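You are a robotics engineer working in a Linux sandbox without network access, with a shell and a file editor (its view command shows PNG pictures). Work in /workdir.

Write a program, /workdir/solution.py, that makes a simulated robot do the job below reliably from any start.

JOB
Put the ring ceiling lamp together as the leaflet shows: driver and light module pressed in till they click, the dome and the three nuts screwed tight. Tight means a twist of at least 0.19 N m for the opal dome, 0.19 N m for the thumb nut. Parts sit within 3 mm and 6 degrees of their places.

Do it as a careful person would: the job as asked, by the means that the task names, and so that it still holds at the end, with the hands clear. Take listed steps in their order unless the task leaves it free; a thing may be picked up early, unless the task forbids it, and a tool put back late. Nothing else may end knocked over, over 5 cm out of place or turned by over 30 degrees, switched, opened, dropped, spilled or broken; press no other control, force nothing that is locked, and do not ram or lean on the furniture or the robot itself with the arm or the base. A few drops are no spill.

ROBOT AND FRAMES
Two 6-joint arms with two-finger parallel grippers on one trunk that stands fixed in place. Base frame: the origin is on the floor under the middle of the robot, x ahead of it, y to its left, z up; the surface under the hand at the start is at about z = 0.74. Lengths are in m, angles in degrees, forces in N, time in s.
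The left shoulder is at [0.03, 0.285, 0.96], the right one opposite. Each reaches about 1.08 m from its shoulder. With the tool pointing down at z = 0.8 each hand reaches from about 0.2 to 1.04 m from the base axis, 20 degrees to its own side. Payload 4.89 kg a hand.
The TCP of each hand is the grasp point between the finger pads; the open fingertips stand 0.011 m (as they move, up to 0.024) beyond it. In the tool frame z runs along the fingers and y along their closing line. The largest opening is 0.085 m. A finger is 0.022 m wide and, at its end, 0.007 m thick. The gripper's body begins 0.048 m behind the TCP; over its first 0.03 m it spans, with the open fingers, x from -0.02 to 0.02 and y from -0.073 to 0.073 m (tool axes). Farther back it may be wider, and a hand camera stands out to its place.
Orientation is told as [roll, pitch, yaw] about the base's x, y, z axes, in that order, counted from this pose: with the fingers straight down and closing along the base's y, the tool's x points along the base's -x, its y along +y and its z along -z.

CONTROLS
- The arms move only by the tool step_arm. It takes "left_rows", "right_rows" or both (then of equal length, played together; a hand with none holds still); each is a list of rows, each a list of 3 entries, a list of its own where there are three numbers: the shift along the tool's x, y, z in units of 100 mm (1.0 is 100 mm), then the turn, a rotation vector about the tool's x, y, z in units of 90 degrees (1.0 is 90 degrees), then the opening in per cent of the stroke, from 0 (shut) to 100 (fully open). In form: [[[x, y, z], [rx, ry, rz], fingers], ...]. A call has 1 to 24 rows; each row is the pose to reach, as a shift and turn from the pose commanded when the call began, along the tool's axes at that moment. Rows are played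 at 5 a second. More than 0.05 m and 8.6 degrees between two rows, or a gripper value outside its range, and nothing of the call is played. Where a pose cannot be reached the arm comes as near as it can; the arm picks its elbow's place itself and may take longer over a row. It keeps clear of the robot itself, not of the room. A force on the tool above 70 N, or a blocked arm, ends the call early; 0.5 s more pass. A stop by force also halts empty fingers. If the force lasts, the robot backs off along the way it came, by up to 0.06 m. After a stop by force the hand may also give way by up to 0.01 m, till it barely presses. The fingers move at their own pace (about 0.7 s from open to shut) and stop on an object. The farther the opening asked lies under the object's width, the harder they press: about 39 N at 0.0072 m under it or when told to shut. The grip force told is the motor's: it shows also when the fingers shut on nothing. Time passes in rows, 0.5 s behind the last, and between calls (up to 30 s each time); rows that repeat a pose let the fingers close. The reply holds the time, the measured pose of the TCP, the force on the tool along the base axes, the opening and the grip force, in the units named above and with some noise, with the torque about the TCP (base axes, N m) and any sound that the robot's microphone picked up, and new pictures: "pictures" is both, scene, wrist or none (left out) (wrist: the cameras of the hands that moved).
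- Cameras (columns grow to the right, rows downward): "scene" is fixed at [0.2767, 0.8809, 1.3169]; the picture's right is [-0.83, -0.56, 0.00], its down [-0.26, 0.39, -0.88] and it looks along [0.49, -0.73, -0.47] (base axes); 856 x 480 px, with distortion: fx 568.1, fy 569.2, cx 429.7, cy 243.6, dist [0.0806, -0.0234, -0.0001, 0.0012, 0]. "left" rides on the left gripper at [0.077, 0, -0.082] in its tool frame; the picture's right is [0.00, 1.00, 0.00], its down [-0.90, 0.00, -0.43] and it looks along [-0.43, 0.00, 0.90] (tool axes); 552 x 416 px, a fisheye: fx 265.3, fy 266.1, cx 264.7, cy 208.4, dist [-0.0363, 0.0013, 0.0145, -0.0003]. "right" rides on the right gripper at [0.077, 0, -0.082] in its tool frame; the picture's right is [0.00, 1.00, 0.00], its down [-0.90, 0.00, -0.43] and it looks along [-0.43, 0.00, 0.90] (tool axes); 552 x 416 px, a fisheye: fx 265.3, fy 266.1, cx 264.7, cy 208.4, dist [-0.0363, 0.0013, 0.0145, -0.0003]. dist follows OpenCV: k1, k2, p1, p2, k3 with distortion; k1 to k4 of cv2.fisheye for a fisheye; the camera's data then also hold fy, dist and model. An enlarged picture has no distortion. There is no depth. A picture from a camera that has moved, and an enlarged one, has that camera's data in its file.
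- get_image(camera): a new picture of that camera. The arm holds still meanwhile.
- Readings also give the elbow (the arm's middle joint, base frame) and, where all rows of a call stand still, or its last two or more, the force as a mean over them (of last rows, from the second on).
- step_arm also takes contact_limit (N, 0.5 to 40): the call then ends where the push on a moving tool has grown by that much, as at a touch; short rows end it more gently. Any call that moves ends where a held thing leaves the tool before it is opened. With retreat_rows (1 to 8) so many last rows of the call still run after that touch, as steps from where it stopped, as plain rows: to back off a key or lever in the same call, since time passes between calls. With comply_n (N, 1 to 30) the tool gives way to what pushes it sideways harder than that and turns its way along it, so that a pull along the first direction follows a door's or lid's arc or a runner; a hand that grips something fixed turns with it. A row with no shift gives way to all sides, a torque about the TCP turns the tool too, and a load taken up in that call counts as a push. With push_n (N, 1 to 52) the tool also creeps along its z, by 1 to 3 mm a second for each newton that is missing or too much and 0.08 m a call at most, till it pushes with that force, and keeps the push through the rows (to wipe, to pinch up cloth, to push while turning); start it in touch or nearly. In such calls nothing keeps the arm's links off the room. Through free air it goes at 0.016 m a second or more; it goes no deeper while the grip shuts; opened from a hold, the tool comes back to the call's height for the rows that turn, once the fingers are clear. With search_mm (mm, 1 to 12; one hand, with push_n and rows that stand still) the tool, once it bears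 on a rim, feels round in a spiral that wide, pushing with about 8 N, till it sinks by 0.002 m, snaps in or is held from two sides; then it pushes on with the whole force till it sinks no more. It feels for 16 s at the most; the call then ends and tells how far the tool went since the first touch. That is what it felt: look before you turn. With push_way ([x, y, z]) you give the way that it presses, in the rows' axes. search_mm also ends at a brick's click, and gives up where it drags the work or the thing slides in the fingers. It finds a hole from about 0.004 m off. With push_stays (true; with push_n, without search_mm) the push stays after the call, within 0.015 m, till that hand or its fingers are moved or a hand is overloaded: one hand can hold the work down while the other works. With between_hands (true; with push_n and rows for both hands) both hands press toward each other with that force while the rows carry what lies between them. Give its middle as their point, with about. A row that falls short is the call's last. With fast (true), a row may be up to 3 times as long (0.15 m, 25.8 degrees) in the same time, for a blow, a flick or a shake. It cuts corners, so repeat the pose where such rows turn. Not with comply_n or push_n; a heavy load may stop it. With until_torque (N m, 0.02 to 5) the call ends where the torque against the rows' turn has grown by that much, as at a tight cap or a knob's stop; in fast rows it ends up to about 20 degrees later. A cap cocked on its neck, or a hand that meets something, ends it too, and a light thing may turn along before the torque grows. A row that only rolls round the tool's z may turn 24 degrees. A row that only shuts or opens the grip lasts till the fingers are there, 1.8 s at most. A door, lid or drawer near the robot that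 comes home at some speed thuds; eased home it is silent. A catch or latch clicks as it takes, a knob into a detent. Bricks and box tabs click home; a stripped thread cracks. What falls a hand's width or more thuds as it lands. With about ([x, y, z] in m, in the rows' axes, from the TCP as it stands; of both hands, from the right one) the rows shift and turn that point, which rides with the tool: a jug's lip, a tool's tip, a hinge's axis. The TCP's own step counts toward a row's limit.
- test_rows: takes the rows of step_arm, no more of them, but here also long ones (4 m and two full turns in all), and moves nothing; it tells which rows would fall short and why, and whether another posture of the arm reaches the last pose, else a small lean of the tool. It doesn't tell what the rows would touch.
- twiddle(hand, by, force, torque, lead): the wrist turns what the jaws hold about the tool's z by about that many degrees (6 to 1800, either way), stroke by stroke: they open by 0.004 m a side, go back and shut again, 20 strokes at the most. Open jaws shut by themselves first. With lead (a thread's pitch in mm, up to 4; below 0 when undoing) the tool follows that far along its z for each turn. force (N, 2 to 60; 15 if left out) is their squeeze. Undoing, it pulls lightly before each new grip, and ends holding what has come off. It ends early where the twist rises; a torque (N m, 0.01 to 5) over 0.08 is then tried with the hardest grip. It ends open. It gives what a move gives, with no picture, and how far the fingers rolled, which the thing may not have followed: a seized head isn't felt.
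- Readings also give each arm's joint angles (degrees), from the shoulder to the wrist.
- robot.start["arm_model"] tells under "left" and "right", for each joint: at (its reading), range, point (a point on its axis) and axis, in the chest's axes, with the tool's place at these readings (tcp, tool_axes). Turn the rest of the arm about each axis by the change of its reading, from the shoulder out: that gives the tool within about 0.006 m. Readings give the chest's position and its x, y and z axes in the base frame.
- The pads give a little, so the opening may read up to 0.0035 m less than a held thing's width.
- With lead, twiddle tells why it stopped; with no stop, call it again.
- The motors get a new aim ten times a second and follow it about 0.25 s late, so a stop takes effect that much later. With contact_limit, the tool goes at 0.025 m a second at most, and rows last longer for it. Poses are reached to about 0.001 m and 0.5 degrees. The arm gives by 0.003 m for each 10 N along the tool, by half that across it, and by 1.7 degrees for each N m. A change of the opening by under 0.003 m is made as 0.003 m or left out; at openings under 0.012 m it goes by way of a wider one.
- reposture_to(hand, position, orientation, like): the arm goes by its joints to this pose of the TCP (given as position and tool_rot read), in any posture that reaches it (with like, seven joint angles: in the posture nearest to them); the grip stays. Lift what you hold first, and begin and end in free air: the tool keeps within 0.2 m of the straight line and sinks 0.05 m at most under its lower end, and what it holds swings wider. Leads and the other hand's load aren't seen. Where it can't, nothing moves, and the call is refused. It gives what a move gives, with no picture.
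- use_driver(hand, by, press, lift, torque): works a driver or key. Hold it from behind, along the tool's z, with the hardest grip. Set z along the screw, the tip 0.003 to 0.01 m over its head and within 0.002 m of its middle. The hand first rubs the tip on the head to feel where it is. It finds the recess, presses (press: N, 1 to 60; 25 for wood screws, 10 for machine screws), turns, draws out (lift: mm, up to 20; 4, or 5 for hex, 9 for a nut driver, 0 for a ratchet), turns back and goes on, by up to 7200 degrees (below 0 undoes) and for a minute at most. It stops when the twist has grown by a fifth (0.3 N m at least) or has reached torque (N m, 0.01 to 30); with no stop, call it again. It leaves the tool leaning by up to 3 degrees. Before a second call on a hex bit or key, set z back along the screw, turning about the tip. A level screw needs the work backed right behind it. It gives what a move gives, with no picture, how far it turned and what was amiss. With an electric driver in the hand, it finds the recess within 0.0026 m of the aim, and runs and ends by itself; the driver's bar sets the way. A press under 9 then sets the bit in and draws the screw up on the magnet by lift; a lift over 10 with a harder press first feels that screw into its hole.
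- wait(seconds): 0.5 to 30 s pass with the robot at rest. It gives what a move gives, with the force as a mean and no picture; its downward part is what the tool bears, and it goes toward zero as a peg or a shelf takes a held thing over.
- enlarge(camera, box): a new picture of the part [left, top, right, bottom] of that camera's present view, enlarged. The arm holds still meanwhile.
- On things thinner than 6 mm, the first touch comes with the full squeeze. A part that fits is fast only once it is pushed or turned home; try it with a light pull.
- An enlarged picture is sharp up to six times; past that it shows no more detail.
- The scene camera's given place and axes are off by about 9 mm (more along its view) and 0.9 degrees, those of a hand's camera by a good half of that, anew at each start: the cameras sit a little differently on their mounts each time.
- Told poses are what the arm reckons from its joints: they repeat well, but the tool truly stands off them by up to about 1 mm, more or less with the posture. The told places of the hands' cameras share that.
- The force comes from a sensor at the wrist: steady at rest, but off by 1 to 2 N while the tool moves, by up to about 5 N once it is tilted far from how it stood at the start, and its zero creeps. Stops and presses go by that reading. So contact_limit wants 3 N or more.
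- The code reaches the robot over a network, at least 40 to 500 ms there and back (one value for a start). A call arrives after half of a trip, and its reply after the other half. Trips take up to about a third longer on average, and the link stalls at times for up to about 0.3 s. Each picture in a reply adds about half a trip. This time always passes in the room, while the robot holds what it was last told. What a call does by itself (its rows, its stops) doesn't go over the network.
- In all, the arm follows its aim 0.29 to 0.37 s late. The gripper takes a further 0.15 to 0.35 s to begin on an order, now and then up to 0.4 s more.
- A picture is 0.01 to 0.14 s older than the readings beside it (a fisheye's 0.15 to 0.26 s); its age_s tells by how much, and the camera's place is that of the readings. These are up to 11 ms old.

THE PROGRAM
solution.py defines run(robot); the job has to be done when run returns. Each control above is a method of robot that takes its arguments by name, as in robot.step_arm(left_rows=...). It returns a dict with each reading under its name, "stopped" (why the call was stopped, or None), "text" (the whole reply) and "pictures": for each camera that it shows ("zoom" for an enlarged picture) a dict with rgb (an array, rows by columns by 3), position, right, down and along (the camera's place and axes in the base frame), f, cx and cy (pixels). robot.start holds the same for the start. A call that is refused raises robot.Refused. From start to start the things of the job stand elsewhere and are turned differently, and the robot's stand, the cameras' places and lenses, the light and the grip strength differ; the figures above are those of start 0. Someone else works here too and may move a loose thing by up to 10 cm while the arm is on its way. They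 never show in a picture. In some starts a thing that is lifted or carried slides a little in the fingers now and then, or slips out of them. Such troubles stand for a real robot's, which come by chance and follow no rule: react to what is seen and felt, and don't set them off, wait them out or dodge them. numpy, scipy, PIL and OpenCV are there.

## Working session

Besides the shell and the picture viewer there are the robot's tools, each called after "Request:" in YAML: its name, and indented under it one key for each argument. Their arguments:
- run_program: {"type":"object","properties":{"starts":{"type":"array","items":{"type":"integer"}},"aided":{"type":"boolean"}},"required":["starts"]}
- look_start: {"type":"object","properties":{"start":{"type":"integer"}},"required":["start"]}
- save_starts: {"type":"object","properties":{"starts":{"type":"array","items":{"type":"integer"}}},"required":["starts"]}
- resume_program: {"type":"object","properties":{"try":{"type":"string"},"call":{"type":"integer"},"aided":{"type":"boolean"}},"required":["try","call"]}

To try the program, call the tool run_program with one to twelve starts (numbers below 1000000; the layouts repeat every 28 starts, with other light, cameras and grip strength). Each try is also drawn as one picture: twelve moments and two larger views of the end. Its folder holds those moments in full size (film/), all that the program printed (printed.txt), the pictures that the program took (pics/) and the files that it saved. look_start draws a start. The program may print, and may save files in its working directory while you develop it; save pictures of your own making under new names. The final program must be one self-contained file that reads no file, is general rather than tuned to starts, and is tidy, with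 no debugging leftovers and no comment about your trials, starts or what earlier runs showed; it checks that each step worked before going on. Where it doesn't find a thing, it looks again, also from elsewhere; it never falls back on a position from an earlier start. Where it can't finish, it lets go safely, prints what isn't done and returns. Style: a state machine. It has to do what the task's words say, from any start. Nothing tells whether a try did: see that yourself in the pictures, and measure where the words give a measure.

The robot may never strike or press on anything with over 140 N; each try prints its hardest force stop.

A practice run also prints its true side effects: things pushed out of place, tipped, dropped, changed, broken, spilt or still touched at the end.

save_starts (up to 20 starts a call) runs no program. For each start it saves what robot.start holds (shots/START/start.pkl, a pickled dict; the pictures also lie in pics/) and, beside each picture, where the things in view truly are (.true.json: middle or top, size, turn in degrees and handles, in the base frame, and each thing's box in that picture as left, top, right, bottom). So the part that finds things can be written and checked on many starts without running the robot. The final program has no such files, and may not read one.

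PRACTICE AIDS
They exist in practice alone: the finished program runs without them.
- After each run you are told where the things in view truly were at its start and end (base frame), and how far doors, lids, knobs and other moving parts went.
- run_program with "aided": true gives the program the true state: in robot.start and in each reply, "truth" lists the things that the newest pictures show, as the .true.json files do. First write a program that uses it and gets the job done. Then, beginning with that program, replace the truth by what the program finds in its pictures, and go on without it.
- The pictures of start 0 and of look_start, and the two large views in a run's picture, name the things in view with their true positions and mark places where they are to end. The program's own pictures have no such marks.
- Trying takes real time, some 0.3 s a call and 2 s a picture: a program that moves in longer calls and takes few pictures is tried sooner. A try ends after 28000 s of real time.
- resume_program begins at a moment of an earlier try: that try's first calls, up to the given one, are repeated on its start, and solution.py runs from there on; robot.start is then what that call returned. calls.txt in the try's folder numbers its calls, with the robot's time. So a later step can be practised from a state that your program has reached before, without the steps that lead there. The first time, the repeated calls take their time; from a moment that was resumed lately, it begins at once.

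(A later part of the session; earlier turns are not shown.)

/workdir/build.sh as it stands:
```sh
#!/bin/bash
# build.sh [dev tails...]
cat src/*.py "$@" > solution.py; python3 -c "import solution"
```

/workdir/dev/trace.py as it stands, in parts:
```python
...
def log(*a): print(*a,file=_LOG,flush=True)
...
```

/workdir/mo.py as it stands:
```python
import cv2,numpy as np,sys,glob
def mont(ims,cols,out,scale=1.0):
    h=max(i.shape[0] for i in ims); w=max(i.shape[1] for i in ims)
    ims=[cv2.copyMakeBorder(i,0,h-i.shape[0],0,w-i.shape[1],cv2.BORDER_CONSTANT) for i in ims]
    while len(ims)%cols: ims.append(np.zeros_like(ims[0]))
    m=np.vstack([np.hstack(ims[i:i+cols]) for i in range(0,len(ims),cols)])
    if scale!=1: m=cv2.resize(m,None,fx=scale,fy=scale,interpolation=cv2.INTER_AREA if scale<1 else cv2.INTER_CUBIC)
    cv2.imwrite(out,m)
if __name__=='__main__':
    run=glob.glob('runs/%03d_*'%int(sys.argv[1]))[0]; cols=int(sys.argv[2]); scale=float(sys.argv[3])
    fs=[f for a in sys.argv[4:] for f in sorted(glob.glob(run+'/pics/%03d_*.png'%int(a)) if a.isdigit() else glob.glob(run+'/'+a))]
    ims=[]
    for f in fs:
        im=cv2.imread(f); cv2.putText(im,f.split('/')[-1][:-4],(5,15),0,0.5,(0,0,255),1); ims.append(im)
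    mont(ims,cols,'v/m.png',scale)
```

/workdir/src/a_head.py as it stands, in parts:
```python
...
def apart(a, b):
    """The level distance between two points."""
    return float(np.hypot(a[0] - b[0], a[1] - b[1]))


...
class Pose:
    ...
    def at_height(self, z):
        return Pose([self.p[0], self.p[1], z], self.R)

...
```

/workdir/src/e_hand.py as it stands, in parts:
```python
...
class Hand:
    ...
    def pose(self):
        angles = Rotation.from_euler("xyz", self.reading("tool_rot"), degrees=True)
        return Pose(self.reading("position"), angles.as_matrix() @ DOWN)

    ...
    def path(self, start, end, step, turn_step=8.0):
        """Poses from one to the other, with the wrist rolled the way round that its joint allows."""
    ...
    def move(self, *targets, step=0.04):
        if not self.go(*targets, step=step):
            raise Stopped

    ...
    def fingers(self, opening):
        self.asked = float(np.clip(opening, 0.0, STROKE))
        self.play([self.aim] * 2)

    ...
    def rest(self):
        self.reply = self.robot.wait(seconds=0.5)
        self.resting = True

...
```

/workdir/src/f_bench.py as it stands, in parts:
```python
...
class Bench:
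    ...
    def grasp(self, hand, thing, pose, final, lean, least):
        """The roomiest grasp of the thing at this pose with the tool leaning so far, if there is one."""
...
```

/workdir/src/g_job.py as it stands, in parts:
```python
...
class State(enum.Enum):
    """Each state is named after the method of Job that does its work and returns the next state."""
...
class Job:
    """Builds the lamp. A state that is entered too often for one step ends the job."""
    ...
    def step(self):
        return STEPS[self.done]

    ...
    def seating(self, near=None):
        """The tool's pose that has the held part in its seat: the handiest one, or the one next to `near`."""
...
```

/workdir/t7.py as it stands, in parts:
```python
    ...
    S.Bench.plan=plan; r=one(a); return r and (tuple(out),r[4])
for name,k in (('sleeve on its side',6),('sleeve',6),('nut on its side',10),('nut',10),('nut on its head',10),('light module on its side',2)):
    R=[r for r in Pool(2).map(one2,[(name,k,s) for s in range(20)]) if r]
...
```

Request:
run_program:
  starts: [84,85,86,87,88,89]
  aided: true

```text
start 84: the program ran to its end; ended at 2191 s after 1069 calls; force stops 0; side effects: none; picture: runs/032_start84/film.png
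truly, at the start (base frame, m): lamp canopy middle [0.858, 0.103, 0.796], turned -90.0 degrees; cover plate middle [1.029, 0.33, 0.748], turned -92.0 degrees; small light ring middle [0.761, 0.463, 0.754], turned -18.0 degrees; large light ring middle [0.888, -0.315, 0.754], turned -59.0 degrees; spacer sleeve middle [0.875, 0.309, 0.753], turned -87.0 degrees; spacer sleeve middle [0.702, 0.079, 0.753], turned 159.0 degrees; spacer sleeve middle [0.628, 0.109, 0.753], turned -168.0 degrees; lamp driver middle [0.625, 0.191, 0.75], turned -15.0 degrees; light module middle [0.826, -0.041, 0.752], turned 120.0 degrees; opal dome middle [1.035, -0.047, 0.76], turned -82.0 degrees; thumb nut middle [0.626, -0.026, 0.749], turned -127.0 degrees; thumb nut middle [0.816, -0.105, 0.749], turned 85.0 degrees; thumb nut middle [0.67, 0.035, 0.749], turned 85.0 degrees
truly, at the end (base frame, m): lamp canopy middle [0.836, 0.126, 0.796], turned -71.0 degrees; cover plate middle [0.837, 0.125, 0.776], turned -72.0 degrees; small light ring middle [0.837, 0.126, 0.786], turned -71.0 degrees; large light ring middle [0.888, -0.315, 0.754], turned -59.0 degrees; spacer sleeve middle [0.904, 0.125, 0.78], turned -126.0 degrees; spacer sleeve middle [0.899, 0.146, 0.807], turned -164.0 degrees; spacer sleeve middle [0.787, 0.169, 0.807], turned 159.0 degrees; opal dome middle [0.836, 0.125, 0.793], turned -35.0 degrees; thumb nut middle [0.626, -0.026, 0.749], turned -127.0 degrees; thumb nut middle [0.739, -0.08, 0.749], turned 85.0 degrees; thumb nut middle [0.67, 0.035, 0.749], turned 85.0 degrees
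Not done: sleeve, large ring, nut, nut, nut
done 7 t2191 cpu234 survey3 draw_l1 look57 pick57 lower7 press2 set_do8 recove3

start 85: the program ran to its end; ended at 2202 s after 1139 calls; force stops 0; side effects: ringlamp nut2 was dropped, not set down; ringlamp nut3 was dropped, not set down; picture: runs/032_start85/film.png
truly, at the start (base frame, m): lamp canopy middle [0.693, 0.139, 0.796], turned -91.0 degrees; cover plate middle [0.843, 0.368, 0.748], turned -88.0 degrees; small light ring middle [0.703, 0.579, 0.754], turned 90.0 degrees; large light ring middle [0.695, -0.274, 0.754], turned -158.0 degrees; spacer sleeve middle [0.906, 0.244, 0.753], turned 91.0 degrees; spacer sleeve middle [0.657, 0.292, 0.753], turned -136.0 degrees; spacer sleeve middle [0.604, 0.278, 0.753], turned 23.0 degrees; lamp driver middle [0.547, 0.068, 0.75], turned 69.0 degrees; light module middle [0.729, 0.006, 0.752], turned 86.0 degrees; opal dome middle [0.875, 0.068, 0.76], turned -80.0 degrees; thumb nut middle [0.598, -0.004, 0.749], turned -26.0 degrees; thumb nut middle [0.854, 0.138, 0.749], turned 100.0 degrees; thumb nut middle [0.764, -0.067, 0.749], turned 158.0 degrees
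truly, at the end (base frame, m): lamp canopy middle [0.694, 0.14, 0.796], turned -92.0 degrees; cover plate middle [0.694, 0.139, 0.776], turned -92.0 degrees; small light ring middle [0.694, 0.14, 0.786], turned 28.0 degrees; large light ring middle [0.694, 0.14, 0.834], turned -92.0 degrees; spacer sleeve middle [0.761, 0.138, 0.807], turned 98.0 degrees; spacer sleeve middle [0.66, 0.083, 0.807], turned 112.0 degrees; spacer sleeve middle [0.663, 0.198, 0.807], turned -8.0 degrees; opal dome middle [0.694, 0.14, 0.793], turned -112.0 degrees; thumb nut middle [0.76, 0.138, 0.851], turned 32.0 degrees; thumb nut middle [0.663, 0.198, 0.851], turned 74.0 degrees; thumb nut middle [0.659, 0.084, 0.851], turned 60.0 degrees
done 12 t2202 cpu168 survey2 look34 pick34 lower12 press2 recove5 set_do8

start 86: the program ran to its end; ended at 2405 s after 1330 calls; force stops 0; side effects: none; picture: runs/032_start86/film.png
truly, at the start (base frame, m): lamp canopy middle [0.87, 0.104, 0.796], turned -89.0 degrees; cover plate middle [0.878, 0.306, 0.748], turned -94.0 degrees; small light ring middle [0.738, 0.551, 0.754], turned -17.0 degrees; large light ring middle [0.911, -0.251, 0.754], turned -94.0 degrees; spacer sleeve middle [0.751, 0.194, 0.753], turned 173.0 degrees; spacer sleeve middle [0.706, 0.312, 0.753], turned 22.0 degrees; spacer sleeve middle [0.645, 0.099, 0.753], turned 19.0 degrees; lamp driver middle [0.726, -0.071, 0.75], turned -172.0 degrees; light module middle [0.716, 0.032, 0.752], turned -158.0 degrees; opal dome middle [0.997, -0.038, 0.76], turned -156.0 degrees; thumb nut middle [0.826, -0.019, 0.749], turned -113.0 degrees; thumb nut middle [0.652, -0.121, 0.749], turned 24.0 degrees; thumb nut middle [0.743, 0.108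, 0.749], turned 138.0 degrees
truly, at the end (base frame, m): lamp canopy middle [0.842, 0.132, 0.796], turned -65.0 degrees; cover plate middle [0.842, 0.131, 0.776], turned -65.0 degrees; small light ring middle [0.842, 0.133, 0.786], turned -64.0 degrees; large light ring middle [0.841, 0.132, 0.834], turned 176.0 degrees; spacer sleeve middle [0.901, 0.161, 0.807], turned -132.0 degrees; spacer sleeve middle [0.836, 0.066, 0.807], turned 123.0 degrees; spacer sleeve middle [0.787, 0.169, 0.807], turned -1.0 degrees; opal dome middle [0.842, 0.132, 0.793], turned -162.0 degrees; thumb nut middle [0.787, 0.17, 0.851], turned -2.0 degrees; thumb nut middle [0.836, 0.066, 0.851], turned -13.0 degrees; thumb nut middle [0.901, 0.16, 0.851], turned -71.0 degrees
done 12 t2405 cpu186 survey2 look40 pick40 set_do15 draw_l1 lower12 press2 recove6

start 87: the program ran to its end; ended at 1794 s after 1079 calls; force stops 0; side effects: none; picture: runs/032_start87/film.png
truly, at the start (base frame, m): lamp canopy middle [0.677, 0.142, 0.796], turned -86.0 degrees; cover plate middle [0.847, 0.341, 0.748], turned -93.0 degrees; small light ring middle [0.595, 0.546, 0.754], turned -67.0 degrees; large light ring middle [0.717, -0.311, 0.754], turned 168.0 degrees; spacer sleeve middle [0.509, 0.385, 0.753], turned 99.0 degrees; spacer sleeve middle [0.622, -0.05, 0.753], turned -118.0 degrees; spacer sleeve middle [0.667, 0.281, 0.753], turned 61.0 degrees; lamp driver middle [0.498, 0.289, 0.75], turned 139.0 degrees; light module middle [0.843, 0.183, 0.752], turned -4.0 degrees; opal dome middle [0.833, -0.022, 0.76], turned -125.0 degrees; thumb nut middle [0.606, 0.341, 0.749], turned 164.0 degrees; thumb nut middle [0.899, 0.167, 0.749], turned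 -149.0 degrees; thumb nut middle [0.908, -0.033, 0.749], turned 117.0 degrees
truly, at the end (base frame, m): lamp canopy middle [0.677, 0.143, 0.796], turned -87.0 degrees; cover plate middle [0.677, 0.142, 0.776], turned -88.0 degrees; small light ring middle [0.677, 0.143, 0.786], turned -87.0 degrees; large light ring middle [0.677, 0.143, 0.834], turned 152.0 degrees; spacer sleeve middle [0.743, 0.146, 0.807], turned 114.0 degrees; spacer sleeve middle [0.647, 0.083, 0.807], turned 101.0 degrees; spacer sleeve middle [0.642, 0.199, 0.807], turned 97.0 degrees; opal dome middle [0.677, 0.143, 0.793], turned -165.0 degrees; thumb nut middle [0.647, 0.084, 0.851], turned 117.0 degrees; thumb nut middle [0.642, 0.198, 0.851], turned 161.0 degrees; thumb nut middle [0.743, 0.146, 0.851], turned 103.0 degrees
done 12 t1794 cpu141 survey2 look29 pick28 lower12 press2 set_do8 recove5

start 88: the program ran to its end; ended at 2014 s after 1253 calls; force stops 0; side effects: none; picture: runs/032_start88/film.png
truly, at the start (base frame, m): lamp canopy middle [0.804, 0.052, 0.796], turned -96.0 degrees; cover plate middle [0.95, 0.253, 0.748], turned -86.0 degrees; small light ring middle [0.671, 0.432, 0.754], turned -64.0 degrees; large light ring middle [0.707, -0.365, 0.754], turned -53.0 degrees; spacer sleeve middle [0.673, 0.142, 0.753], turned 113.0 degrees; spacer sleeve middle [0.833, 0.29, 0.753], turned 76.0 degrees; spacer sleeve middle [0.881, 0.451, 0.753], turned 20.0 degrees; lamp driver middle [0.788, 0.231, 0.75], turned 30.0 degrees; light module middle [0.612, -0.021, 0.752], turned 164.0 degrees; opal dome middle [0.857, -0.109, 0.76], turned 7.0 degrees; thumb nut middle [0.588, 0.043, 0.749], turned -56.0 degrees; thumb nut middle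 [0.683, -0.086, 0.749], turned 94.0 degrees; thumb nut middle [0.977, 0.093, 0.749], turned -19.0 degrees
truly, at the end (base frame, m): lamp canopy middle [0.8, 0.062, 0.796], turned -93.0 degrees; cover plate middle [0.8, 0.061, 0.776], turned -94.0 degrees; small light ring middle [0.8, 0.062, 0.786], turned -93.0 degrees; large light ring middle [0.8, 0.061, 0.834], turned 27.0 degrees; spacer sleeve middle [0.866, 0.058, 0.807], turned 131.0 degrees; spacer sleeve middle [0.77, 0.121, 0.807], turned 10.0 degrees; spacer sleeve middle [0.765, 0.006, 0.807], turned 125.0 degrees; opal dome middle [0.8, 0.062, 0.793], turned -9.0 degrees; thumb nut middle [0.77, 0.12, 0.851], turned 39.0 degrees; thumb nut middle [0.866, 0.058, 0.851], turned 140.0 degrees; thumb nut middle [0.764, 0.006, 0.851], turned -80.0 degrees
done 12 t2014 cpu151 survey2 draw_l1 look33 pick33 lower12 press2 set_do14 recove6

start 89: the program ran to its end; ended at 2610 s after 1465 calls; force stops 0; side effects: ringlamp nut2 was dropped, not set down; ringlamp nut3 was dropped, not set down; picture: runs/032_start89/film.png
truly, at the start (base frame, m): lamp canopy middle [0.784, 0.029, 0.796], turned -93.0 degrees; cover plate middle [0.934, 0.255, 0.748], turned -97.0 degrees; small light ring middle [0.843, 0.395, 0.754], turned -103.0 degrees; large light ring middle [0.832, -0.356, 0.754], turned 35.0 degrees; spacer sleeve middle [0.643, -0.085, 0.753], turned 85.0 degrees; spacer sleeve middle [0.584, -0.021, 0.753], turned 116.0 degrees; spacer sleeve middle [0.835, -0.089, 0.753], turned -65.0 degrees; lamp driver middle [0.737, 0.159, 0.75], turned -5.0 degrees; light module middle [0.577, -0.079, 0.752], turned -25.0 degrees; opal dome middle [0.951, 0.057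, 0.76], turned 43.0 degrees; thumb nut middle [0.799, -0.135, 0.749], turned 77.0 degrees; thumb nut middle [0.954, -0.136, 0.749], turned 23.0 degrees; thumb nut middle [0.904, -0.082, 0.749], turned 165.0 degrees
truly, at the end (base frame, m): lamp canopy middle [0.784, 0.029, 0.796], turned -93.0 degrees; cover plate middle [0.784, 0.028, 0.776], turned -94.0 degrees; small light ring middle [0.783, 0.029, 0.786], turned -93.0 degrees; large light ring middle [0.783, 0.029, 0.834], turned 147.0 degrees; spacer sleeve middle [0.754, 0.088, 0.807], turned 49.0 degrees; spacer sleeve middle [0.747, -0.027, 0.807], turned 110.0 degrees; spacer sleeve middle [0.849, 0.026, 0.807], turned -41.0 degrees; opal dome middle [0.784, 0.029, 0.793], turned -24.0 degrees; thumb nut middle [0.85, 0.026, 0.851], turned 118.0 degrees; thumb nut middle [0.754, 0.088, 0.851], turned 26.0 degrees; thumb nut middle [0.748, -0.026, 0.851], turned -153.0 degrees
done 12 t2610 cpu200 survey2 look45 pick44 lower12 press2 set_do20 recove6
```

```bash
cd /workdir; for r in 85 89; do echo "== $r"; awk '/X dropped nut/{p=1} p' runs/032_start$r/log.txt | grep -v "^     f\|TURN\|REGRIP\|pus4\|pus5\|lamp (\|grasp\|CHOOSE" | cut -c1-150 | awk '{ $2=""; $3=""; print }' | head -90; done
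```

```text
== 85
X  
c597   RECOVER nut w0.0
c602   INSPECT nut w85.1
c605   SEARCH nut w85.1
c608   LOOK nut w85.1 [nut (736.9 152.1 771.1 l0.0,0.0 y0.0) aside]
c612   PICK nut w85.1
c624   SET_DOWN nut w24.7
c630   p[857.2, 282.1, 767.0] F[0.8, -0.1, -0.5] T[-0.02, 0.07, -0.01] w24.7 g30 row 10: CONTACT
c632   LOOK nut w40.7 [nut (580.0 -40.0 740.0 l0.0,0.0 y4.6)]
c637   PICK nut w84.7
c649   ALIGN nut w24.7
c653   LOWER nut w24.7
c661   p[759.9, 137.5, 877.3] F[0.0, -0.7, 0.6] T[0.02, 0.08, -0.02] w24.7 g30 row 3: CONTACT
c724   TIGHTEN nut turned 2173 w24.3
c726   RELEASE nut turned 2254 w24.7
c728   INSPECT nut turned 2254 w35.7
c731   LOOK nut w85.1 [nut (860.0 280.0 740.0 l0.0,0.0 y-26.1)]
c735   PICK nut w85.1
c747   ALIGN nut w24.7
X  
c753   RECOVER nut w0.0
c759   INSPECT nut w85.1
c762   SEARCH nut w85.1
c765   LOOK nut w85.1 [nut (635.7 175.9 771.1 l0.0,0.0 y0.0) aside]
c769   PICK nut w85.1
c774   p[637.0, 176.7, 822.9] F[0.0, 0.2, 1.2] T[-0.03, 0.01, 0.0] w33.1 g0 row 17: CONTACT
c774   LOOK nut w33.1 [nut (637.1 177.1 771.6 l0.0,0.0 y-3.6) aside]
c779   PICK nut w85.1
c784   p[637.5, 173.4, 821.7] F[-0.5, 0.0, 2.5] T[-0.03, 0.01, -0.01] w33.1 g0 row 18: CONTACT
c784   LOOK nut w33.1 [nut (637.3 176.7 771.5 l0.0,0.0 y-3.2) aside]
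c789   PICK nut w85.1
c794   p[636.9, 173.9, 822.1] F[-0.1, -0.4, 1.5] T[0.01, -0.03, -0.01] w33.1 g0 row 18: CONTACT
c794   LOOK nut w33.1 [nut (637.3 176.9 771.5 l0.0,0.0 y-3.2) aside]
c799   PICK nut w85.1
c804   p[636.7, 177.1, 823.0] F[1.1, 0.1, 0.8] T[-0.01, 0.13, -0.02] w31.9 g0 row 17: CONTACT
c804   LOOK nut w31.9 [nut (636.8 177.0 771.2 l0.0,0.0 y-2.1) aside]
c809   PICK nut w85.1
c814   p[637.1, 177.1, 823.0] F[-0.2, -0.4, 0.8] T[0.06, -0.05, -0.03] w33.1 g0 row 17: CONTACT
c814   LOOK nut w33.1 [nut (637.4 177.1 771.6 l0.0,0.0 y25.7) aside]
c819   PICK nut w85.1
c824   p[632.0, 177.3, 816.3] F[3.2, -3.1, -1.4] T[0.1, 0.18, -0.12] w31.9 g0 row 19: CONTACT
c824   LOOK nut w31.9 [nut (637.4 176.7 771.5 l0.0,0.0 y-2.2) aside]
c830   PICK nut w85.1
c835   p[631.8, 175.5, 829.3] F[0.8, -0.5, -0.5] T[0.05, 0.02, -0.03] w32.3 g0 row 16: CONTACT
c835   LOOK nut w32.3 [nut (637.3 176.9 771.8 l0.0,0.0 y-3.6) aside]
c840   PICK nut w85.1
c845   p[643.1, 178.9, 826.9] F[-0.2, 0.4, 0.3] T[-0.02, 0.04, 0.0] w32.3 g0 row 17: CONTACT
c845   LOOK nut w32.3 [nut (637.5 177.3 771.5 l0.0,0.0 y-3.6) aside]
c850   PICK nut w85.1
c855   p[637.4, 177.0, 822.9] F[0.3, -0.3, 1.8] T[0.07, 0.11, -0.02] w33.4 g0 row 17: CONTACT
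c855   LOOK nut w33.4 [nut (637.4 177.3 771.4 l0.0,0.0 y-2.5) aside]
c860   PICK nut w84.7
c872   SET_DOWN nut w24.3
c879   p[514.2, 251.9, 767.6] F[0.4, -0.3, 0.8] T[0.03, 0.04, 0.0] w24.3 g30 row 7: CONTACT
c881   LOOK nut w41.4 [nut (520.0 260.0 740.0 l0.0,0.0 y-33.7)]
c887   PICK nut w85.1
c899   ALIGN nut w24.7
c904   LOWER nut w24.7
c911   p[663.0, 197.2, 876.5] F[-0.1, 0.0, -0.2] T[0.02, 0.04, 0.0] w24.7 g29 row 3: CONTACT
c973   TIGHTEN nut turned 2176 w24.7
c975   RELEASE nut turned 2292 w24.7
c977   INSPECT nut turned 2292 w36.1
c980   LOOK nut w85.1 [nut (764.0 -68.8 740.0 l0.0,0.0 y0.0)]
c984   PICK nut w85.1
c993   ALIGN nut w24.7
c997   130.2, 909.1] F[0.3, -0.8, -0.1] T[0.1, 0.04, -0.01] w45.2 g0 ['heard: thud']
X  
c999   RECOVER nut w0.0
c1006   INSPECT nut w85.1
c1009   SEARCH nut w85.1
c1012   LOOK nut w85.1 [nut (633.6 128.3 771.1 l0.0,0.0 y0.0) aside]
c1016   PICK nut w85.1
c1028   SET_DOWN nut w24.7
c1034   p[477.8, 120.1, 767.5] F[0.4, -0.5, -0.1] T[0.06, 0.01, 0.01] w24.7 g30 row 8: CONTACT
c1036   LOOK nut w41.0 [nut (480.0 120.0 740.0 l0.0,0.0 y13.4)]
c1041   PICK nut w85.1
c1053   ALIGN nut w24.7
c1058   LOWER nut w24.7
c1065   p[658.9, 84.0, 876.5] F[0.5, -0.5, 0.5] T[0.01, 0.07, 0.0] w24.7 g30 row 7: CONTACT
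c1129   TIGHTEN nut turned 2168 w24.7
c1131   RELEASE nut turned 2280 w24.7
c1134   INSPECT nut turned 2280 w36.1
c1137   FINISH w85.1
== 89
X  
c913   RECOVER nut w0.0
c920   INSPECT nut w85.3
c923   SEARCH nut w85.3
c926   LOOK nut w85.3 [nut (756.3 -8.0 771.1 l0.0,0.0 y0.0) aside]
c930   PICK nut w85.3
c939   SET_DOWN nut w24.8
c946   p[579.3, -36.6, 767.1] F[-1.0, 0.3, 1.1] T[-0.08, -0.18, 0.07] w24.8 g29 row 8: CONTACT
c948   LOOK nut w40.8 [nut (680.0 -160.0 740.0 l0.0,0.0 y16.8)]
c954   PICK nut w85.3
c966   ALIGN nut w24.8
c970   LOWER nut w24.8
c977   p[849.2, 25.4, 877.5] F[-0.4, 0.4, 0.5] T[-0.06, -0.05, 0.01] w24.8 g30 row 3: CONTACT
c1037   TIGHTEN nut turned 2170 w24.8
c1039   RELEASE nut turned 2251 w24.8
c1042   INSPECT nut turned 2251 w36.5
c1045   LOOK nut w85.3 [nut (560.0 -240.0 740.0 l0.0,0.0 y53.0)]
c1049   PICK nut w85.3
c1061   ALIGN nut w24.8
c1064   -9.4, 910.1] F[0.0, 0.1, 0.1] T[-0.02, -0.03, 0.03] w44.8 g0 ['heard: thud']
X  
c1066   RECOVER nut w0.0
c1072   INSPECT nut w85.3
c1075   SEARCH nut w85.3
c1078   LOOK nut w85.3 [nut (801.8 -12.0 771.1 l0.0,0.0 y0.0) aside]
c1082   PICK nut w85.3
c1087   p[802.6, -12.4, 809.3] F[2.0, 0.8, -0.4] T[0.0, 0.13, -0.04] w32.1 g0 row 20: CONTACT
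c1087   LOOK nut w32.1 [nut (801.3 -9.3 771.5 l-0.0,0.0 y-8.2) aside]
c1092   PICK nut w84.8
c1097   p[801.5, -12.8, 810.1] F[1.3, 0.8, 1.3] T[-0.08, 0.16, -0.03] w32.1 g0 row 20: CONTACT
c1097   LOOK nut w32.1 [nut (801.5 -9.8 771.3 l-0.0,0.0 y-7.8) aside]
c1102   PICK nut w84.8
c1115   SET_DOWN nut w24.8
c1124   LOOK nut w40.8 [nut (680.0 -160.0 740.0 l0.0,0.0 y-9.0)]
c1129   PICK nut w85.3
c1141   ALIGN nut w24.8
c1146   LOWER nut w24.8
c1153   p[753.8, 86.7, 876.6] F[0.1, -0.2, 1.5] T[-0.01, 0.02, 0.03] w24.8 g30 row 7: CONTACT
c1218   TIGHTEN nut turned 2169 w24.8
c1220   RELEASE nut turned 2266 w24.8
c1222   INSPECT nut turned 2266 w35.9
c1225   LOOK nut w85.3 [nut on its head (580.0 -40.0 740.0 l0.0,0.0 y80.6)]
c1229   PICK nut w85.3
c1242   SET_DOWN nut w23.2
c1250   p[565.7, 21.0, 764.5] F[0.1, -0.1, 0.8] T[-0.03, -0.05, 0.09] w23.2 g30 row 7: CONTACT
c1252   LOOK nut w41.3 [nut on its side (560.0 -0.0 740.0 l0.0,0.0 y75.8)]
c1258   PICK nut w85.3
c1269   SET_DOWN nut w24.8
c1276   p[557.1, 9.2, 771.1] F[-1.1, 0.8, 0.6] T[-0.19, -0.2, 0.16] w24.8 g29 row 6: CONTACT
c1278   LOOK nut w40.8 [nut (560.0 -0.0 740.0 l0.0,0.0 y106.4)]
c1283   PICK nut w85.3
c1295   ALIGN nut w24.8
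c1298   70.9, 909.9] F[-0.5, -0.2, 0.3] T[0.01, -0.05, 0.01] w45.6 g0 ['heard: thud']
X  
c1300   RECOVER nut w0.0
c1306   INSPECT nut w85.3
c1309   SEARCH nut w85.3
c1312   LOOK nut w85.3 [nut (799.0 71.5 771.1 l0.0,0.0 y0.0) aside]
c1316   PICK nut w85.3
c1321   p[799.4, 70.7, 803.7] F[0.2, 2.6, -0.1] T[0.09, 0.06, -0.05] w32.1 g0 row 20: CONTACT
c1321   LOOK nut w32.1 [nut (798.9 71.8 771.4 l0.0,0.0 y25.5) aside]
c1327   PICK nut w85.3
c1332   p[800.1, 69.3, 818.6] F[0.0, 2.3, -0.5] T[0.02, 0.05, -0.02] w32.1 g0 row 19: CONTACT
c1332   LOOK nut w32.1 [nut (799.6 71.1 771.5 l0.0,0.0 y-3.7) aside]
c1338   PICK nut w85.3
c1344   p[800.4, 68.7, 821.9] F[0.6, 1.4, 1.0] T[0.09, 0.13, 0.0] w32.4 g0 row 19: CONTACT
c1344   LOOK nut w32.4 [nut (799.2 71.0 771.5 l0.0,0.0 y-3.7) aside]
c1350   PICK nut w85.3
c1359   SET_DOWN nut w24.3
c1367   LOOK nut w41.6 [nut (880.0 220.0 740.0 l0.0,0.0 y26.4)]
c1372   PICK nut w85.3
c1384   ALIGN nut w24.8
c1388   LOWER nut w24.8
c1396   p[746.9, -26.4, 877.6] F[0.8, -0.2, 1.8] T[-0.04, -0.02, 0.05] w24.8 g30 row 8: CONTACT
c1454   TIGHTEN nut turned 2179 w24.8
c1456   RELEASE nut turned 2258 w24.3
c1459   INSPECT nut turned 2258 w36.5
c1462   FINISH w84.8
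```

```bash
cd /workdir; grep -l "thud" runs/*/log.txt runs/*/printed.txt 2>/dev/null | tr '\n' ' '; echo; grep "held thing left" runs/0{18,25,30,32}_*/log.txt | cut -c1-170 | sed 's/F\[.*T\[[^]]*\]//' | head -40
```

```text
runs/016_start5/log.txt runs/025_start32/log.txt runs/030_start66/log.txt runs/032_start85/log.txt runs/032_start86/log.txt runs/032_start87/log.txt runs/032_start88/log.txt runs/032_start89/log.txt 
runs/018_start0/log.txt:     c531 r  p[817.3, -416.5, 817.1]  w0.0 g28 row 4 (right hand): the held thing left the tool 
runs/018_start1/log.txt:     c544 l  p[579.2, -41.2, 813.6]  w0.0 g23 row 4: the held thing left the tool 
runs/018_start10/log.txt:     c488 l  p[756.5, -17.3, 902.6]  w0.0 g20 row 4: the held thing left the tool 
runs/018_start2/log.txt:     c867 l  p[652.6, -120.6, 813.4]  w0.0 g21 row 4: the held thing left the tool 
runs/018_start7/log.txt:     c273 l  p[824.2, -12.9, 817.8]  w0.0 g18 row 4: the held thing left the tool 
runs/018_start7/log.txt:     c361 l  p[573.1, 160.3, 818.5]  w0.0 g19 row 4: the held thing left the tool 
runs/018_start7/log.txt:     c466 l  p[663.2, -101.6, 818.5]  w0.0 g19 row 4: the held thing left the tool 
runs/018_start8/log.txt:     c313 l  p[656.4, 367.1, 818.2]  w0.0 g24 row 4: the held thing left the tool 
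runs/025_start32/log.txt:     c307 l  p[638.2, 520.4, 816.6]  w0.0 g27 row 4: the held thing left the tool 
runs/025_start32/log.txt:     c471 r  p[647.5, -473.5, 881.2]  w0.0 g25 row 4 (right hand): the held thing left the tool 
runs/025_start32/log.txt:     c790 l  p[925.6, 172.8, 910.0]  w0.0 g25 row 7: the held thing left the tool ['heard: thud']
runs/025_start35/log.txt:     c292 l  p[573.7, 432.3, 816.2]  w0.0 g22 row 4: the held thing left the tool 
runs/025_start37/log.txt:     c531 r  p[766.1, -456.1, 821.4]  w0.0 g25 row 1 (right hand): the held thing left the tool 
runs/030_start58/log.txt:     c123 l  p[725.7, -72.2, 812.5]  w54.8 g0 row 4: the held thing left the tool 
runs/030_start58/log.txt:     c422 l  p[705.0, 312.1, 821.4]  w0.0 g31 row 1: the held thing left the tool 
runs/030_start58/log.txt:     c475 l  p[705.0, 282.7, 817.1]  w0.0 g29 row 4: the held thing left the tool 
runs/030_start58/log.txt:     c571 l  p[721.8, 308.3, 817.4]  w0.0 g30 row 4: the held thing left the tool 
runs/030_start64/log.txt:     c317 l  p[815.5, 160.3, 909.9]  w0.0 g31 row 13: the held thing left the tool 
runs/030_start66/log.txt:     c400 l  p[608.1, 261.5, 910.1]  w0.0 g27 row 7: the held thing left the tool ['heard: thud']
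runs/030_start66/log.txt:     c422 l  p[635.6, 276.6, 909.9]  w0.0 g25 row 8: the held thing left the tool ['heard: thud']
runs/032_start88/log.txt:     c931 l  p[681.3, 280.7, 814.2]  w0.0 g32 row 4: the held thing left the tool 
runs/032_start89/log.txt:     c702 l  p[599.4, 159.7, 817.0]  w0.0 g22 row 4: the held thing left the tool 
```

```bash
cd /workdir; awk '/X dropped/{n++} n>=2' runs/032_start84/log.txt | grep -v "TURN\|REGRIP\|pus4\|pus5\|lamp (\|grasp\|CHOOSE" | cut -c1-170 | head -42; python3 - <<'E'
from mo import mont
import cv2,glob
fs=sorted(glob.glob('runs/032_start84/f*.jpg'))
mont([cv2.imread(f) for f in (fs[-30],fs[-3])],2,'v/m.png')
E
```

```text
X dropped sleeve
c522 t1020 cpu77 RECOVER sleeve w0.0
c527 t1026 cpu77 INSPECT sleeve w85.1
c530 t1031 cpu78 SEARCH sleeve w85.1
c533 t1034 cpu78 LOOK sleeve w85.1 [sleeve (806.4 178.7 771.1 l0.0,0.0 y0.0) aside]
     f088 pic537 identify sleeve (806.5 176.9 771.1 l-0.0,0.0 y0.3) sh 0.97 n 58 next sleeve on its head 0.88
c537 t1038 cpu80 PICK sleeve w85.1
     f089 pic540 spot sleeve (806.8 176.9 771.1 l-0.0,-0.0 y0.4) sh 1.00 n 54
     f090 pic548 spot_held sleeve (806.2 176.3 867.9 l-0.3,0.4 y0.4) sh 0.86 n 42 held (-0.4 0.0 26.3 l-0.0,-8.6 y30.2)
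c548 t1064 cpu83 SET_DOWN sleeve w16.8
     f091 pic551 spot_held sleeve (719.8 299.4 761.8 l0.6,-0.7 y0.4) sh 0.98 n 42 held (-0.1 0.0 25.6 l0.0,-9.5 y30.1)
     c554 l con4 p[723.8, 301.8, 766.8] F[-0.4, -0.2, -0.2] T[0.02, -0.04, 0.06] w16.8 g26 row 9: CONTACT 
c556 t1079 cpu83 LOOK sleeve w33.9 [sleeve (720.0 300.0 740.0 l0.0,0.0 y0.3)]
     f092 pic561 identify sleeve (720.4 300.3 740.1 l0.0,0.0 y0.0) sh 0.99 n 80 next sleeve on its head 0.96
c561 t1084 cpu86 PICK sleeve w85.1
     f093 pic564 spot sleeve (720.2 300.1 740.1 l0.0,0.0 y0.3) sh 0.99 n 80
     f094 pic570 spot_held sleeve (720.7 300.4 785.0 l0.1,0.5 y0.4) sh 1.00 n 45 held (-0.4 0.1 31.7 l-0.0,0.4 y-0.3)
c570 t1103 cpu86 ALIGN sleeve w17.8
     f095 pic573 spot_held sleeve (899.0 147.2 877.5 l-0.2,0.7 y19.2) sh 1.00 n 44 held (-0.4 0.0 31.9 l-0.0,0.5 y-0.3)
c574 t1108 cpu86 LOWER sleeve w17.8
     f097 pic578 spot_held sleeve (899.3 147.6 859.4 l-0.2,0.8 y19.1) sh 1.00 n 44 held (-0.4 0.1 31.9 l-0.1,0.6 y-0.3)
     c583 l con6 p[898.7, 147.0, 826.1] F[-0.6, 0.1, 0.2] T[0.02, -0.02, 0.03] w17.5 g26 row 7: CONTACT 
c583 t1126 cpu87 RELEASE sleeve w17.5
c585 t1131 cpu87 INSPECT sleeve w28.7
     f099 pic588 spot sleeve (898.0 147.5 796.1 l0.3,0.4 y-71.6) sh 0.75 n 63
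c588 t1134 cpu87 LOOK sleeve w85.1 [sleeve (626.8 109.1 740.0 l0.0,0.0 y0.0)]
     f100 pic592 identify sleeve (627.4 109.5 740.0 l0.0,0.0 y-0.2) sh 0.99 n 80 next sleeve on its head 0.93
c592 t1139 cpu90 PICK sleeve w85.1
     f101 pic595 spot sleeve (627.3 109.5 740.1 l0.0,0.0 y-0.4) sh 0.99 n 80
     f102 pic604 spot_held sleeve (627.2 110.0 785.5 l0.2,0.6 y-0.3) sh 1.00 n 42 held (-0.2 0.0 31.0 l-0.1,0.5 y-14.4)
c604 t1160 cpu90 ALIGN sleeve w16.8
     f103 pic607 spot_held sleeve (786.9 170.1 879.5 l0.8,-0.0 y-27.4) sh 1.00 n 41 held (-0.1 0.1 30.7 l-0.2,0.4 y-14.4)
c608 t1166 cpu91 LOWER sleeve w16.8
     f105 pic612 spot_held sleeve (787.8 169.0 860.4 l0.9,0.1 y-27.5) sh 1.00 n 41 held (-0.1 0.1 30.9 l-0.2,0.6 y-14.3)
     c616 l con6 p[786.8, 169.9, 825.4] F[0.0, 0.0, 0.9] T[0.02, 0.0, 0.03] w16.8 g26 row 7: CONTACT 
c616 t1182 cpu91 RELEASE sleeve w16.8
c618 t1188 cpu91 INSPECT sleeve w28.7
     f107 pic621 spot sleeve (786.7 170.5 795.3 l0.3,-0.4 y-71.6) sh 0.73 n 62
c621 t1191 cpu91 LOOK sleeve w85.1 [sleeve (873.5 309.2 740.0 l0.0,0.0 y0.0)]
     f108 pic625 identify sleeve (874.6 309.4 740.0 l0.0,0.0 y-0.3) sh 0.97 n 80 next sleeve on its head 0.95
c625 t1196 cpu94 PICK sleeve w85.1
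     f109 pic628 spot sleeve (874.6 308.8 740.0 l0.0,0.0 y0.5) sh 0.96 n 80
```

View /workdir/v/m.png

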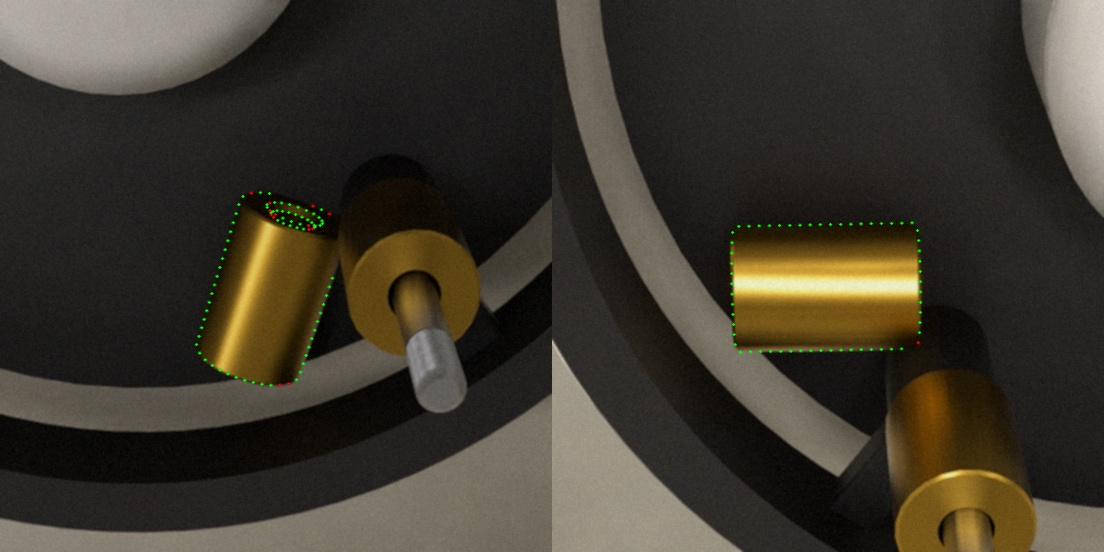

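```bash
cd /workdir; awk '/X dropped/{n++} n>=3' runs/032_start84/log.txt | grep -v "TURN\|REGRIP\|pus4\|pus5\|lamp (\|grasp\|CHOOSE\|identify\|LOOK\|PICK" | cut -c1-130 | sed 's/sleeve on its side//; s/row.*//' | head -36;  awk '/X dropped/{n++} n>=3' runs/032_start84/log.txt | tail -12 | cut -c1-150
```

```text
X dropped sleeve
c642 t1229 cpu94 RECOVER sleeve w0.0
c648 t1238 cpu95 INSPECT sleeve w85.1
c651 t1242 cpu95 SEARCH sleeve w85.1
     f113 pic661 spot  (903.9 124.7 771.0 l0.0,0.0 y143.6) sh 0.98 n 60
     c663 l con6 p[897.7, 115.9, 814.3] F[-2.3, 0.8, 1.9] T[-0.05, -0.05, -0.02] w33.9 g0 
     f115 pic671 spot  (904.4 125.0 771.0 l-0.0,-0.0 y141.9) sh 0.77 n 47
     c673 l con6 p[897.9, 116.9, 816.1] F[-2.9, 0.2, 1.8] T[0.07, -0.1, 0.0] w33.9 g0 
     f117 pic682 spot  (904.2 124.4 771.1 l0.0,0.0 y143.3) sh 0.93 n 74
     c684 l con6 p[900.6, 130.1, 843.0] F[-1.4, 0.1, 1.0] T[0.01, -0.15, 0.05] w31.8 g0 
     f119 pic692 spot  (904.6 125.0 771.1 l-0.0,-0.0 y143.3) sh 0.89 n 45
     c694 l con6 p[903.8, 127.9, 822.9] F[-3.2, -0.4, 0.7] T[0.05, -0.19, 0.09] w36.0 g0 
     f121 pic702 spot  (904.3 124.8 771.0 l-0.0,-0.0 y143.2) sh 0.78 n 74
     c704 l con6 p[901.2, 130.6, 820.5] F[-1.9, -0.4, -1.1] T[0.02, -0.01, 0.05] w36.0 g0 
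     f123 pic714 spot  (904.2 124.7 771.0 l0.0,0.0 y143.0) sh 0.94 n 51
     c716 l con6 p[902.2, 123.3, 834.4] F[-1.9, 0.2, -1.4] T[0.08, 0.0, 0.05] w38.5 g0 
     f125 pic726 spot  (904.2 124.4 771.2 l-0.0,-0.0 y143.6) sh 0.87 n 77
     c728 l con6 p[902.7, 123.5, 835.9] F[-3.1, 1.4, -1.0] T[-0.05, -0.09, -0.01] w38.5 g1 
     f127 pic736 spot  (904.6 124.8 771.0 l0.0,0.0 y143.0) sh 0.94 n 31
     c738 l con6 p[906.3, 134.0, 823.5] F[-1.7, 0.1, 0.9] T[0.02, -0.18, 0.07] w39.2 g0 
     f129 pic746 spot  (903.9 125.1 771.0 l0.0,0.0 y143.6) sh 0.70 n 73
     c748 l con6 p[905.1, 134.9, 823.5] F[-1.6, -0.3, 0.3] T[0.05, -0.1, 0.04] w38.8 g0 
     f131 pic758 spot  (904.1 125.2 771.1 l-0.0,-0.0 y143.4) sh 0.94 n 63
     c760 l con6 p[901.9, 126.5, 819.1] F[-3.6, 1.2, 0.7] T[-0.02, -0.19, 0.05] w32.5 g0 
     f133 pic769 spot  (904.2 124.5 771.0 l0.0,0.0 y144.3) sh 1.00 n 26
     c771 l con6 p[905.6, 129.4, 824.2] F[-2.1, 0.0, -0.1] T[-0.05, -0.17, 0.17] w39.2 g0 
     f135 pic780 spot  (904.4 124.9 770.9 l0.0,0.0 y143.3) sh 0.91 n 57
     c782 l con6 p[904.8, 129.5, 824.5] F[-1.6, -0.6, 0.2] T[0.07, -0.2, 0.16] w38.8 g0 
     f137 pic790 spot  (904.4 124.8 771.0 l-0.0,-0.0 y142.8) sh 0.71 n 48
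     c792 l con6 p[897.8, 116.1, 816.1] F[-2.4, 0.9, 2.2] T[-0.04, -0.08, 0.0] w33.9 g0 
     f139 pic800 spot  (904.1 124.9 771.1 l-0.0,0.0 y143.8) sh 0.97 n 59
     c802 l con6 p[898.4, 116.6, 819.1] F[-2.8, 0.7, -1.4] T[-0.03, -0.06, 0.0] w33.9 g0 
     f141 pic810 spot  (904.3 124.8 771.0 l0.0,0.0 y143.3) sh 0.81 n 63
     c812 l con6 p[900.5, 130.4, 843.0] F[-0.7, 0.2, 0.3] T[0.03, -0.06, 0.03] w31.8 g0 
     f143 pic820 spot  (904.2 124.6 771.1 l0.0,0.0 y143.5) sh 0.92 n 74
     c822 l con6 p[900.3, 130.1, 842.8] F[-0.7, -0.3, 0.3] T[0.1, -0.05, 0.04] w31.8 g0 
     f186 pic1051 identify sleeve on its side (904.1 125.1 771.0 l0.0,0.0 y143.6) sh 0.83 n 89 next sleeve on its head 0.70, sleeve on its side 0.66, 
c1051 t2144 cpu229 PICK sleeve w85.1
     f187 pic1054 spot sleeve on its side (904.2 125.0 771.0 l-0.0,-0.0 y143.9) sh 0.98 n 59
     c1056 l con6 p[897.8, 117.0, 816.3] F[-1.2, 1.8, 0.4] T[-0.13, -0.01, 0.02] w33.9 g0 row 19: CONTACT 
c1056 t2160 cpu230 LOOK sleeve w33.9 [sleeve on its side (904.2 125.0 771.0 l-0.0,-0.0 y143.9) aside]
     f188 pic1061 identify sleeve on its side (903.9 124.9 771.0 l0.0,0.0 y143.6) sh 0.87 n 89 next sleeve on its head 0.69, sleeve on its side 0.65, 
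c1061 t2167 cpu233 PICK sleeve w84.7
     f189 pic1064 spot sleeve on its side (903.0 125.8 771.0 l0.0,0.0 y143.5) sh 0.82 n 49
     c1066 l con6 p[902.0, 129.1, 821.4] F[-1.5, 1.1, 0.9] T[-0.07, 0.03, 0.06] w35.7 g0 row 18: CONTACT 
c1066 t2182 cpu234 GIVE_UP sleeve w35.7
c1066 t2182 cpu234 PUT_DOWN sleeve w35.7
c1066 t2182 cpu234 FINISH sleeve w35.7
```

```bash
cd /workdir
cat > dev/x8.py <<'E'

def hook(job,name):
    align=Job.align; n=collections.Counter(); seed=int(job.robot.start['left_position'][2]*1e4); rng=np.random.default_rng(seed)
    def align2(self):
        part=self.step.shape
        if n[self.done]>=2 or self.done not in (8,)+(4,)*(seed%2==0): return align(self)
        n[self.done]+=1; hand=self.hand
        hand.move(hand.aim.at_height(self.ceiling))
        way=hand.path(hand.aim,self.seating().at_height(self.ceiling),.005); f=min(rng.uniform(.1,1.12),1)
        hand.move(way[int(f*(len(way)-1))]); off=apart((hand.pose@self.held).p,self.bench.lamp.pose.p)
        hand.fingers(self.grasp.width+.016); hand.rest(); hand.fingers(0.0); log('X dropped',part.name,'f %.2f off %.0f'%(f,off*1000))
        return State.RECOVER
    Job.align=align2
    ins=Job.inspect
    def inspect(self):
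        s=ins(self)
        return State.FINISH if self.done>=9 else s
    Job.inspect=inspect
    sv=Job.survey
    def survey(self):
        return State.FINISH if self.surveys>=2 and self.done else sv(self)
    Job.survey=survey
E
./build.sh dev/trace.py dev/x8.py; rm -f log.txt
```

```text
(no output)
```

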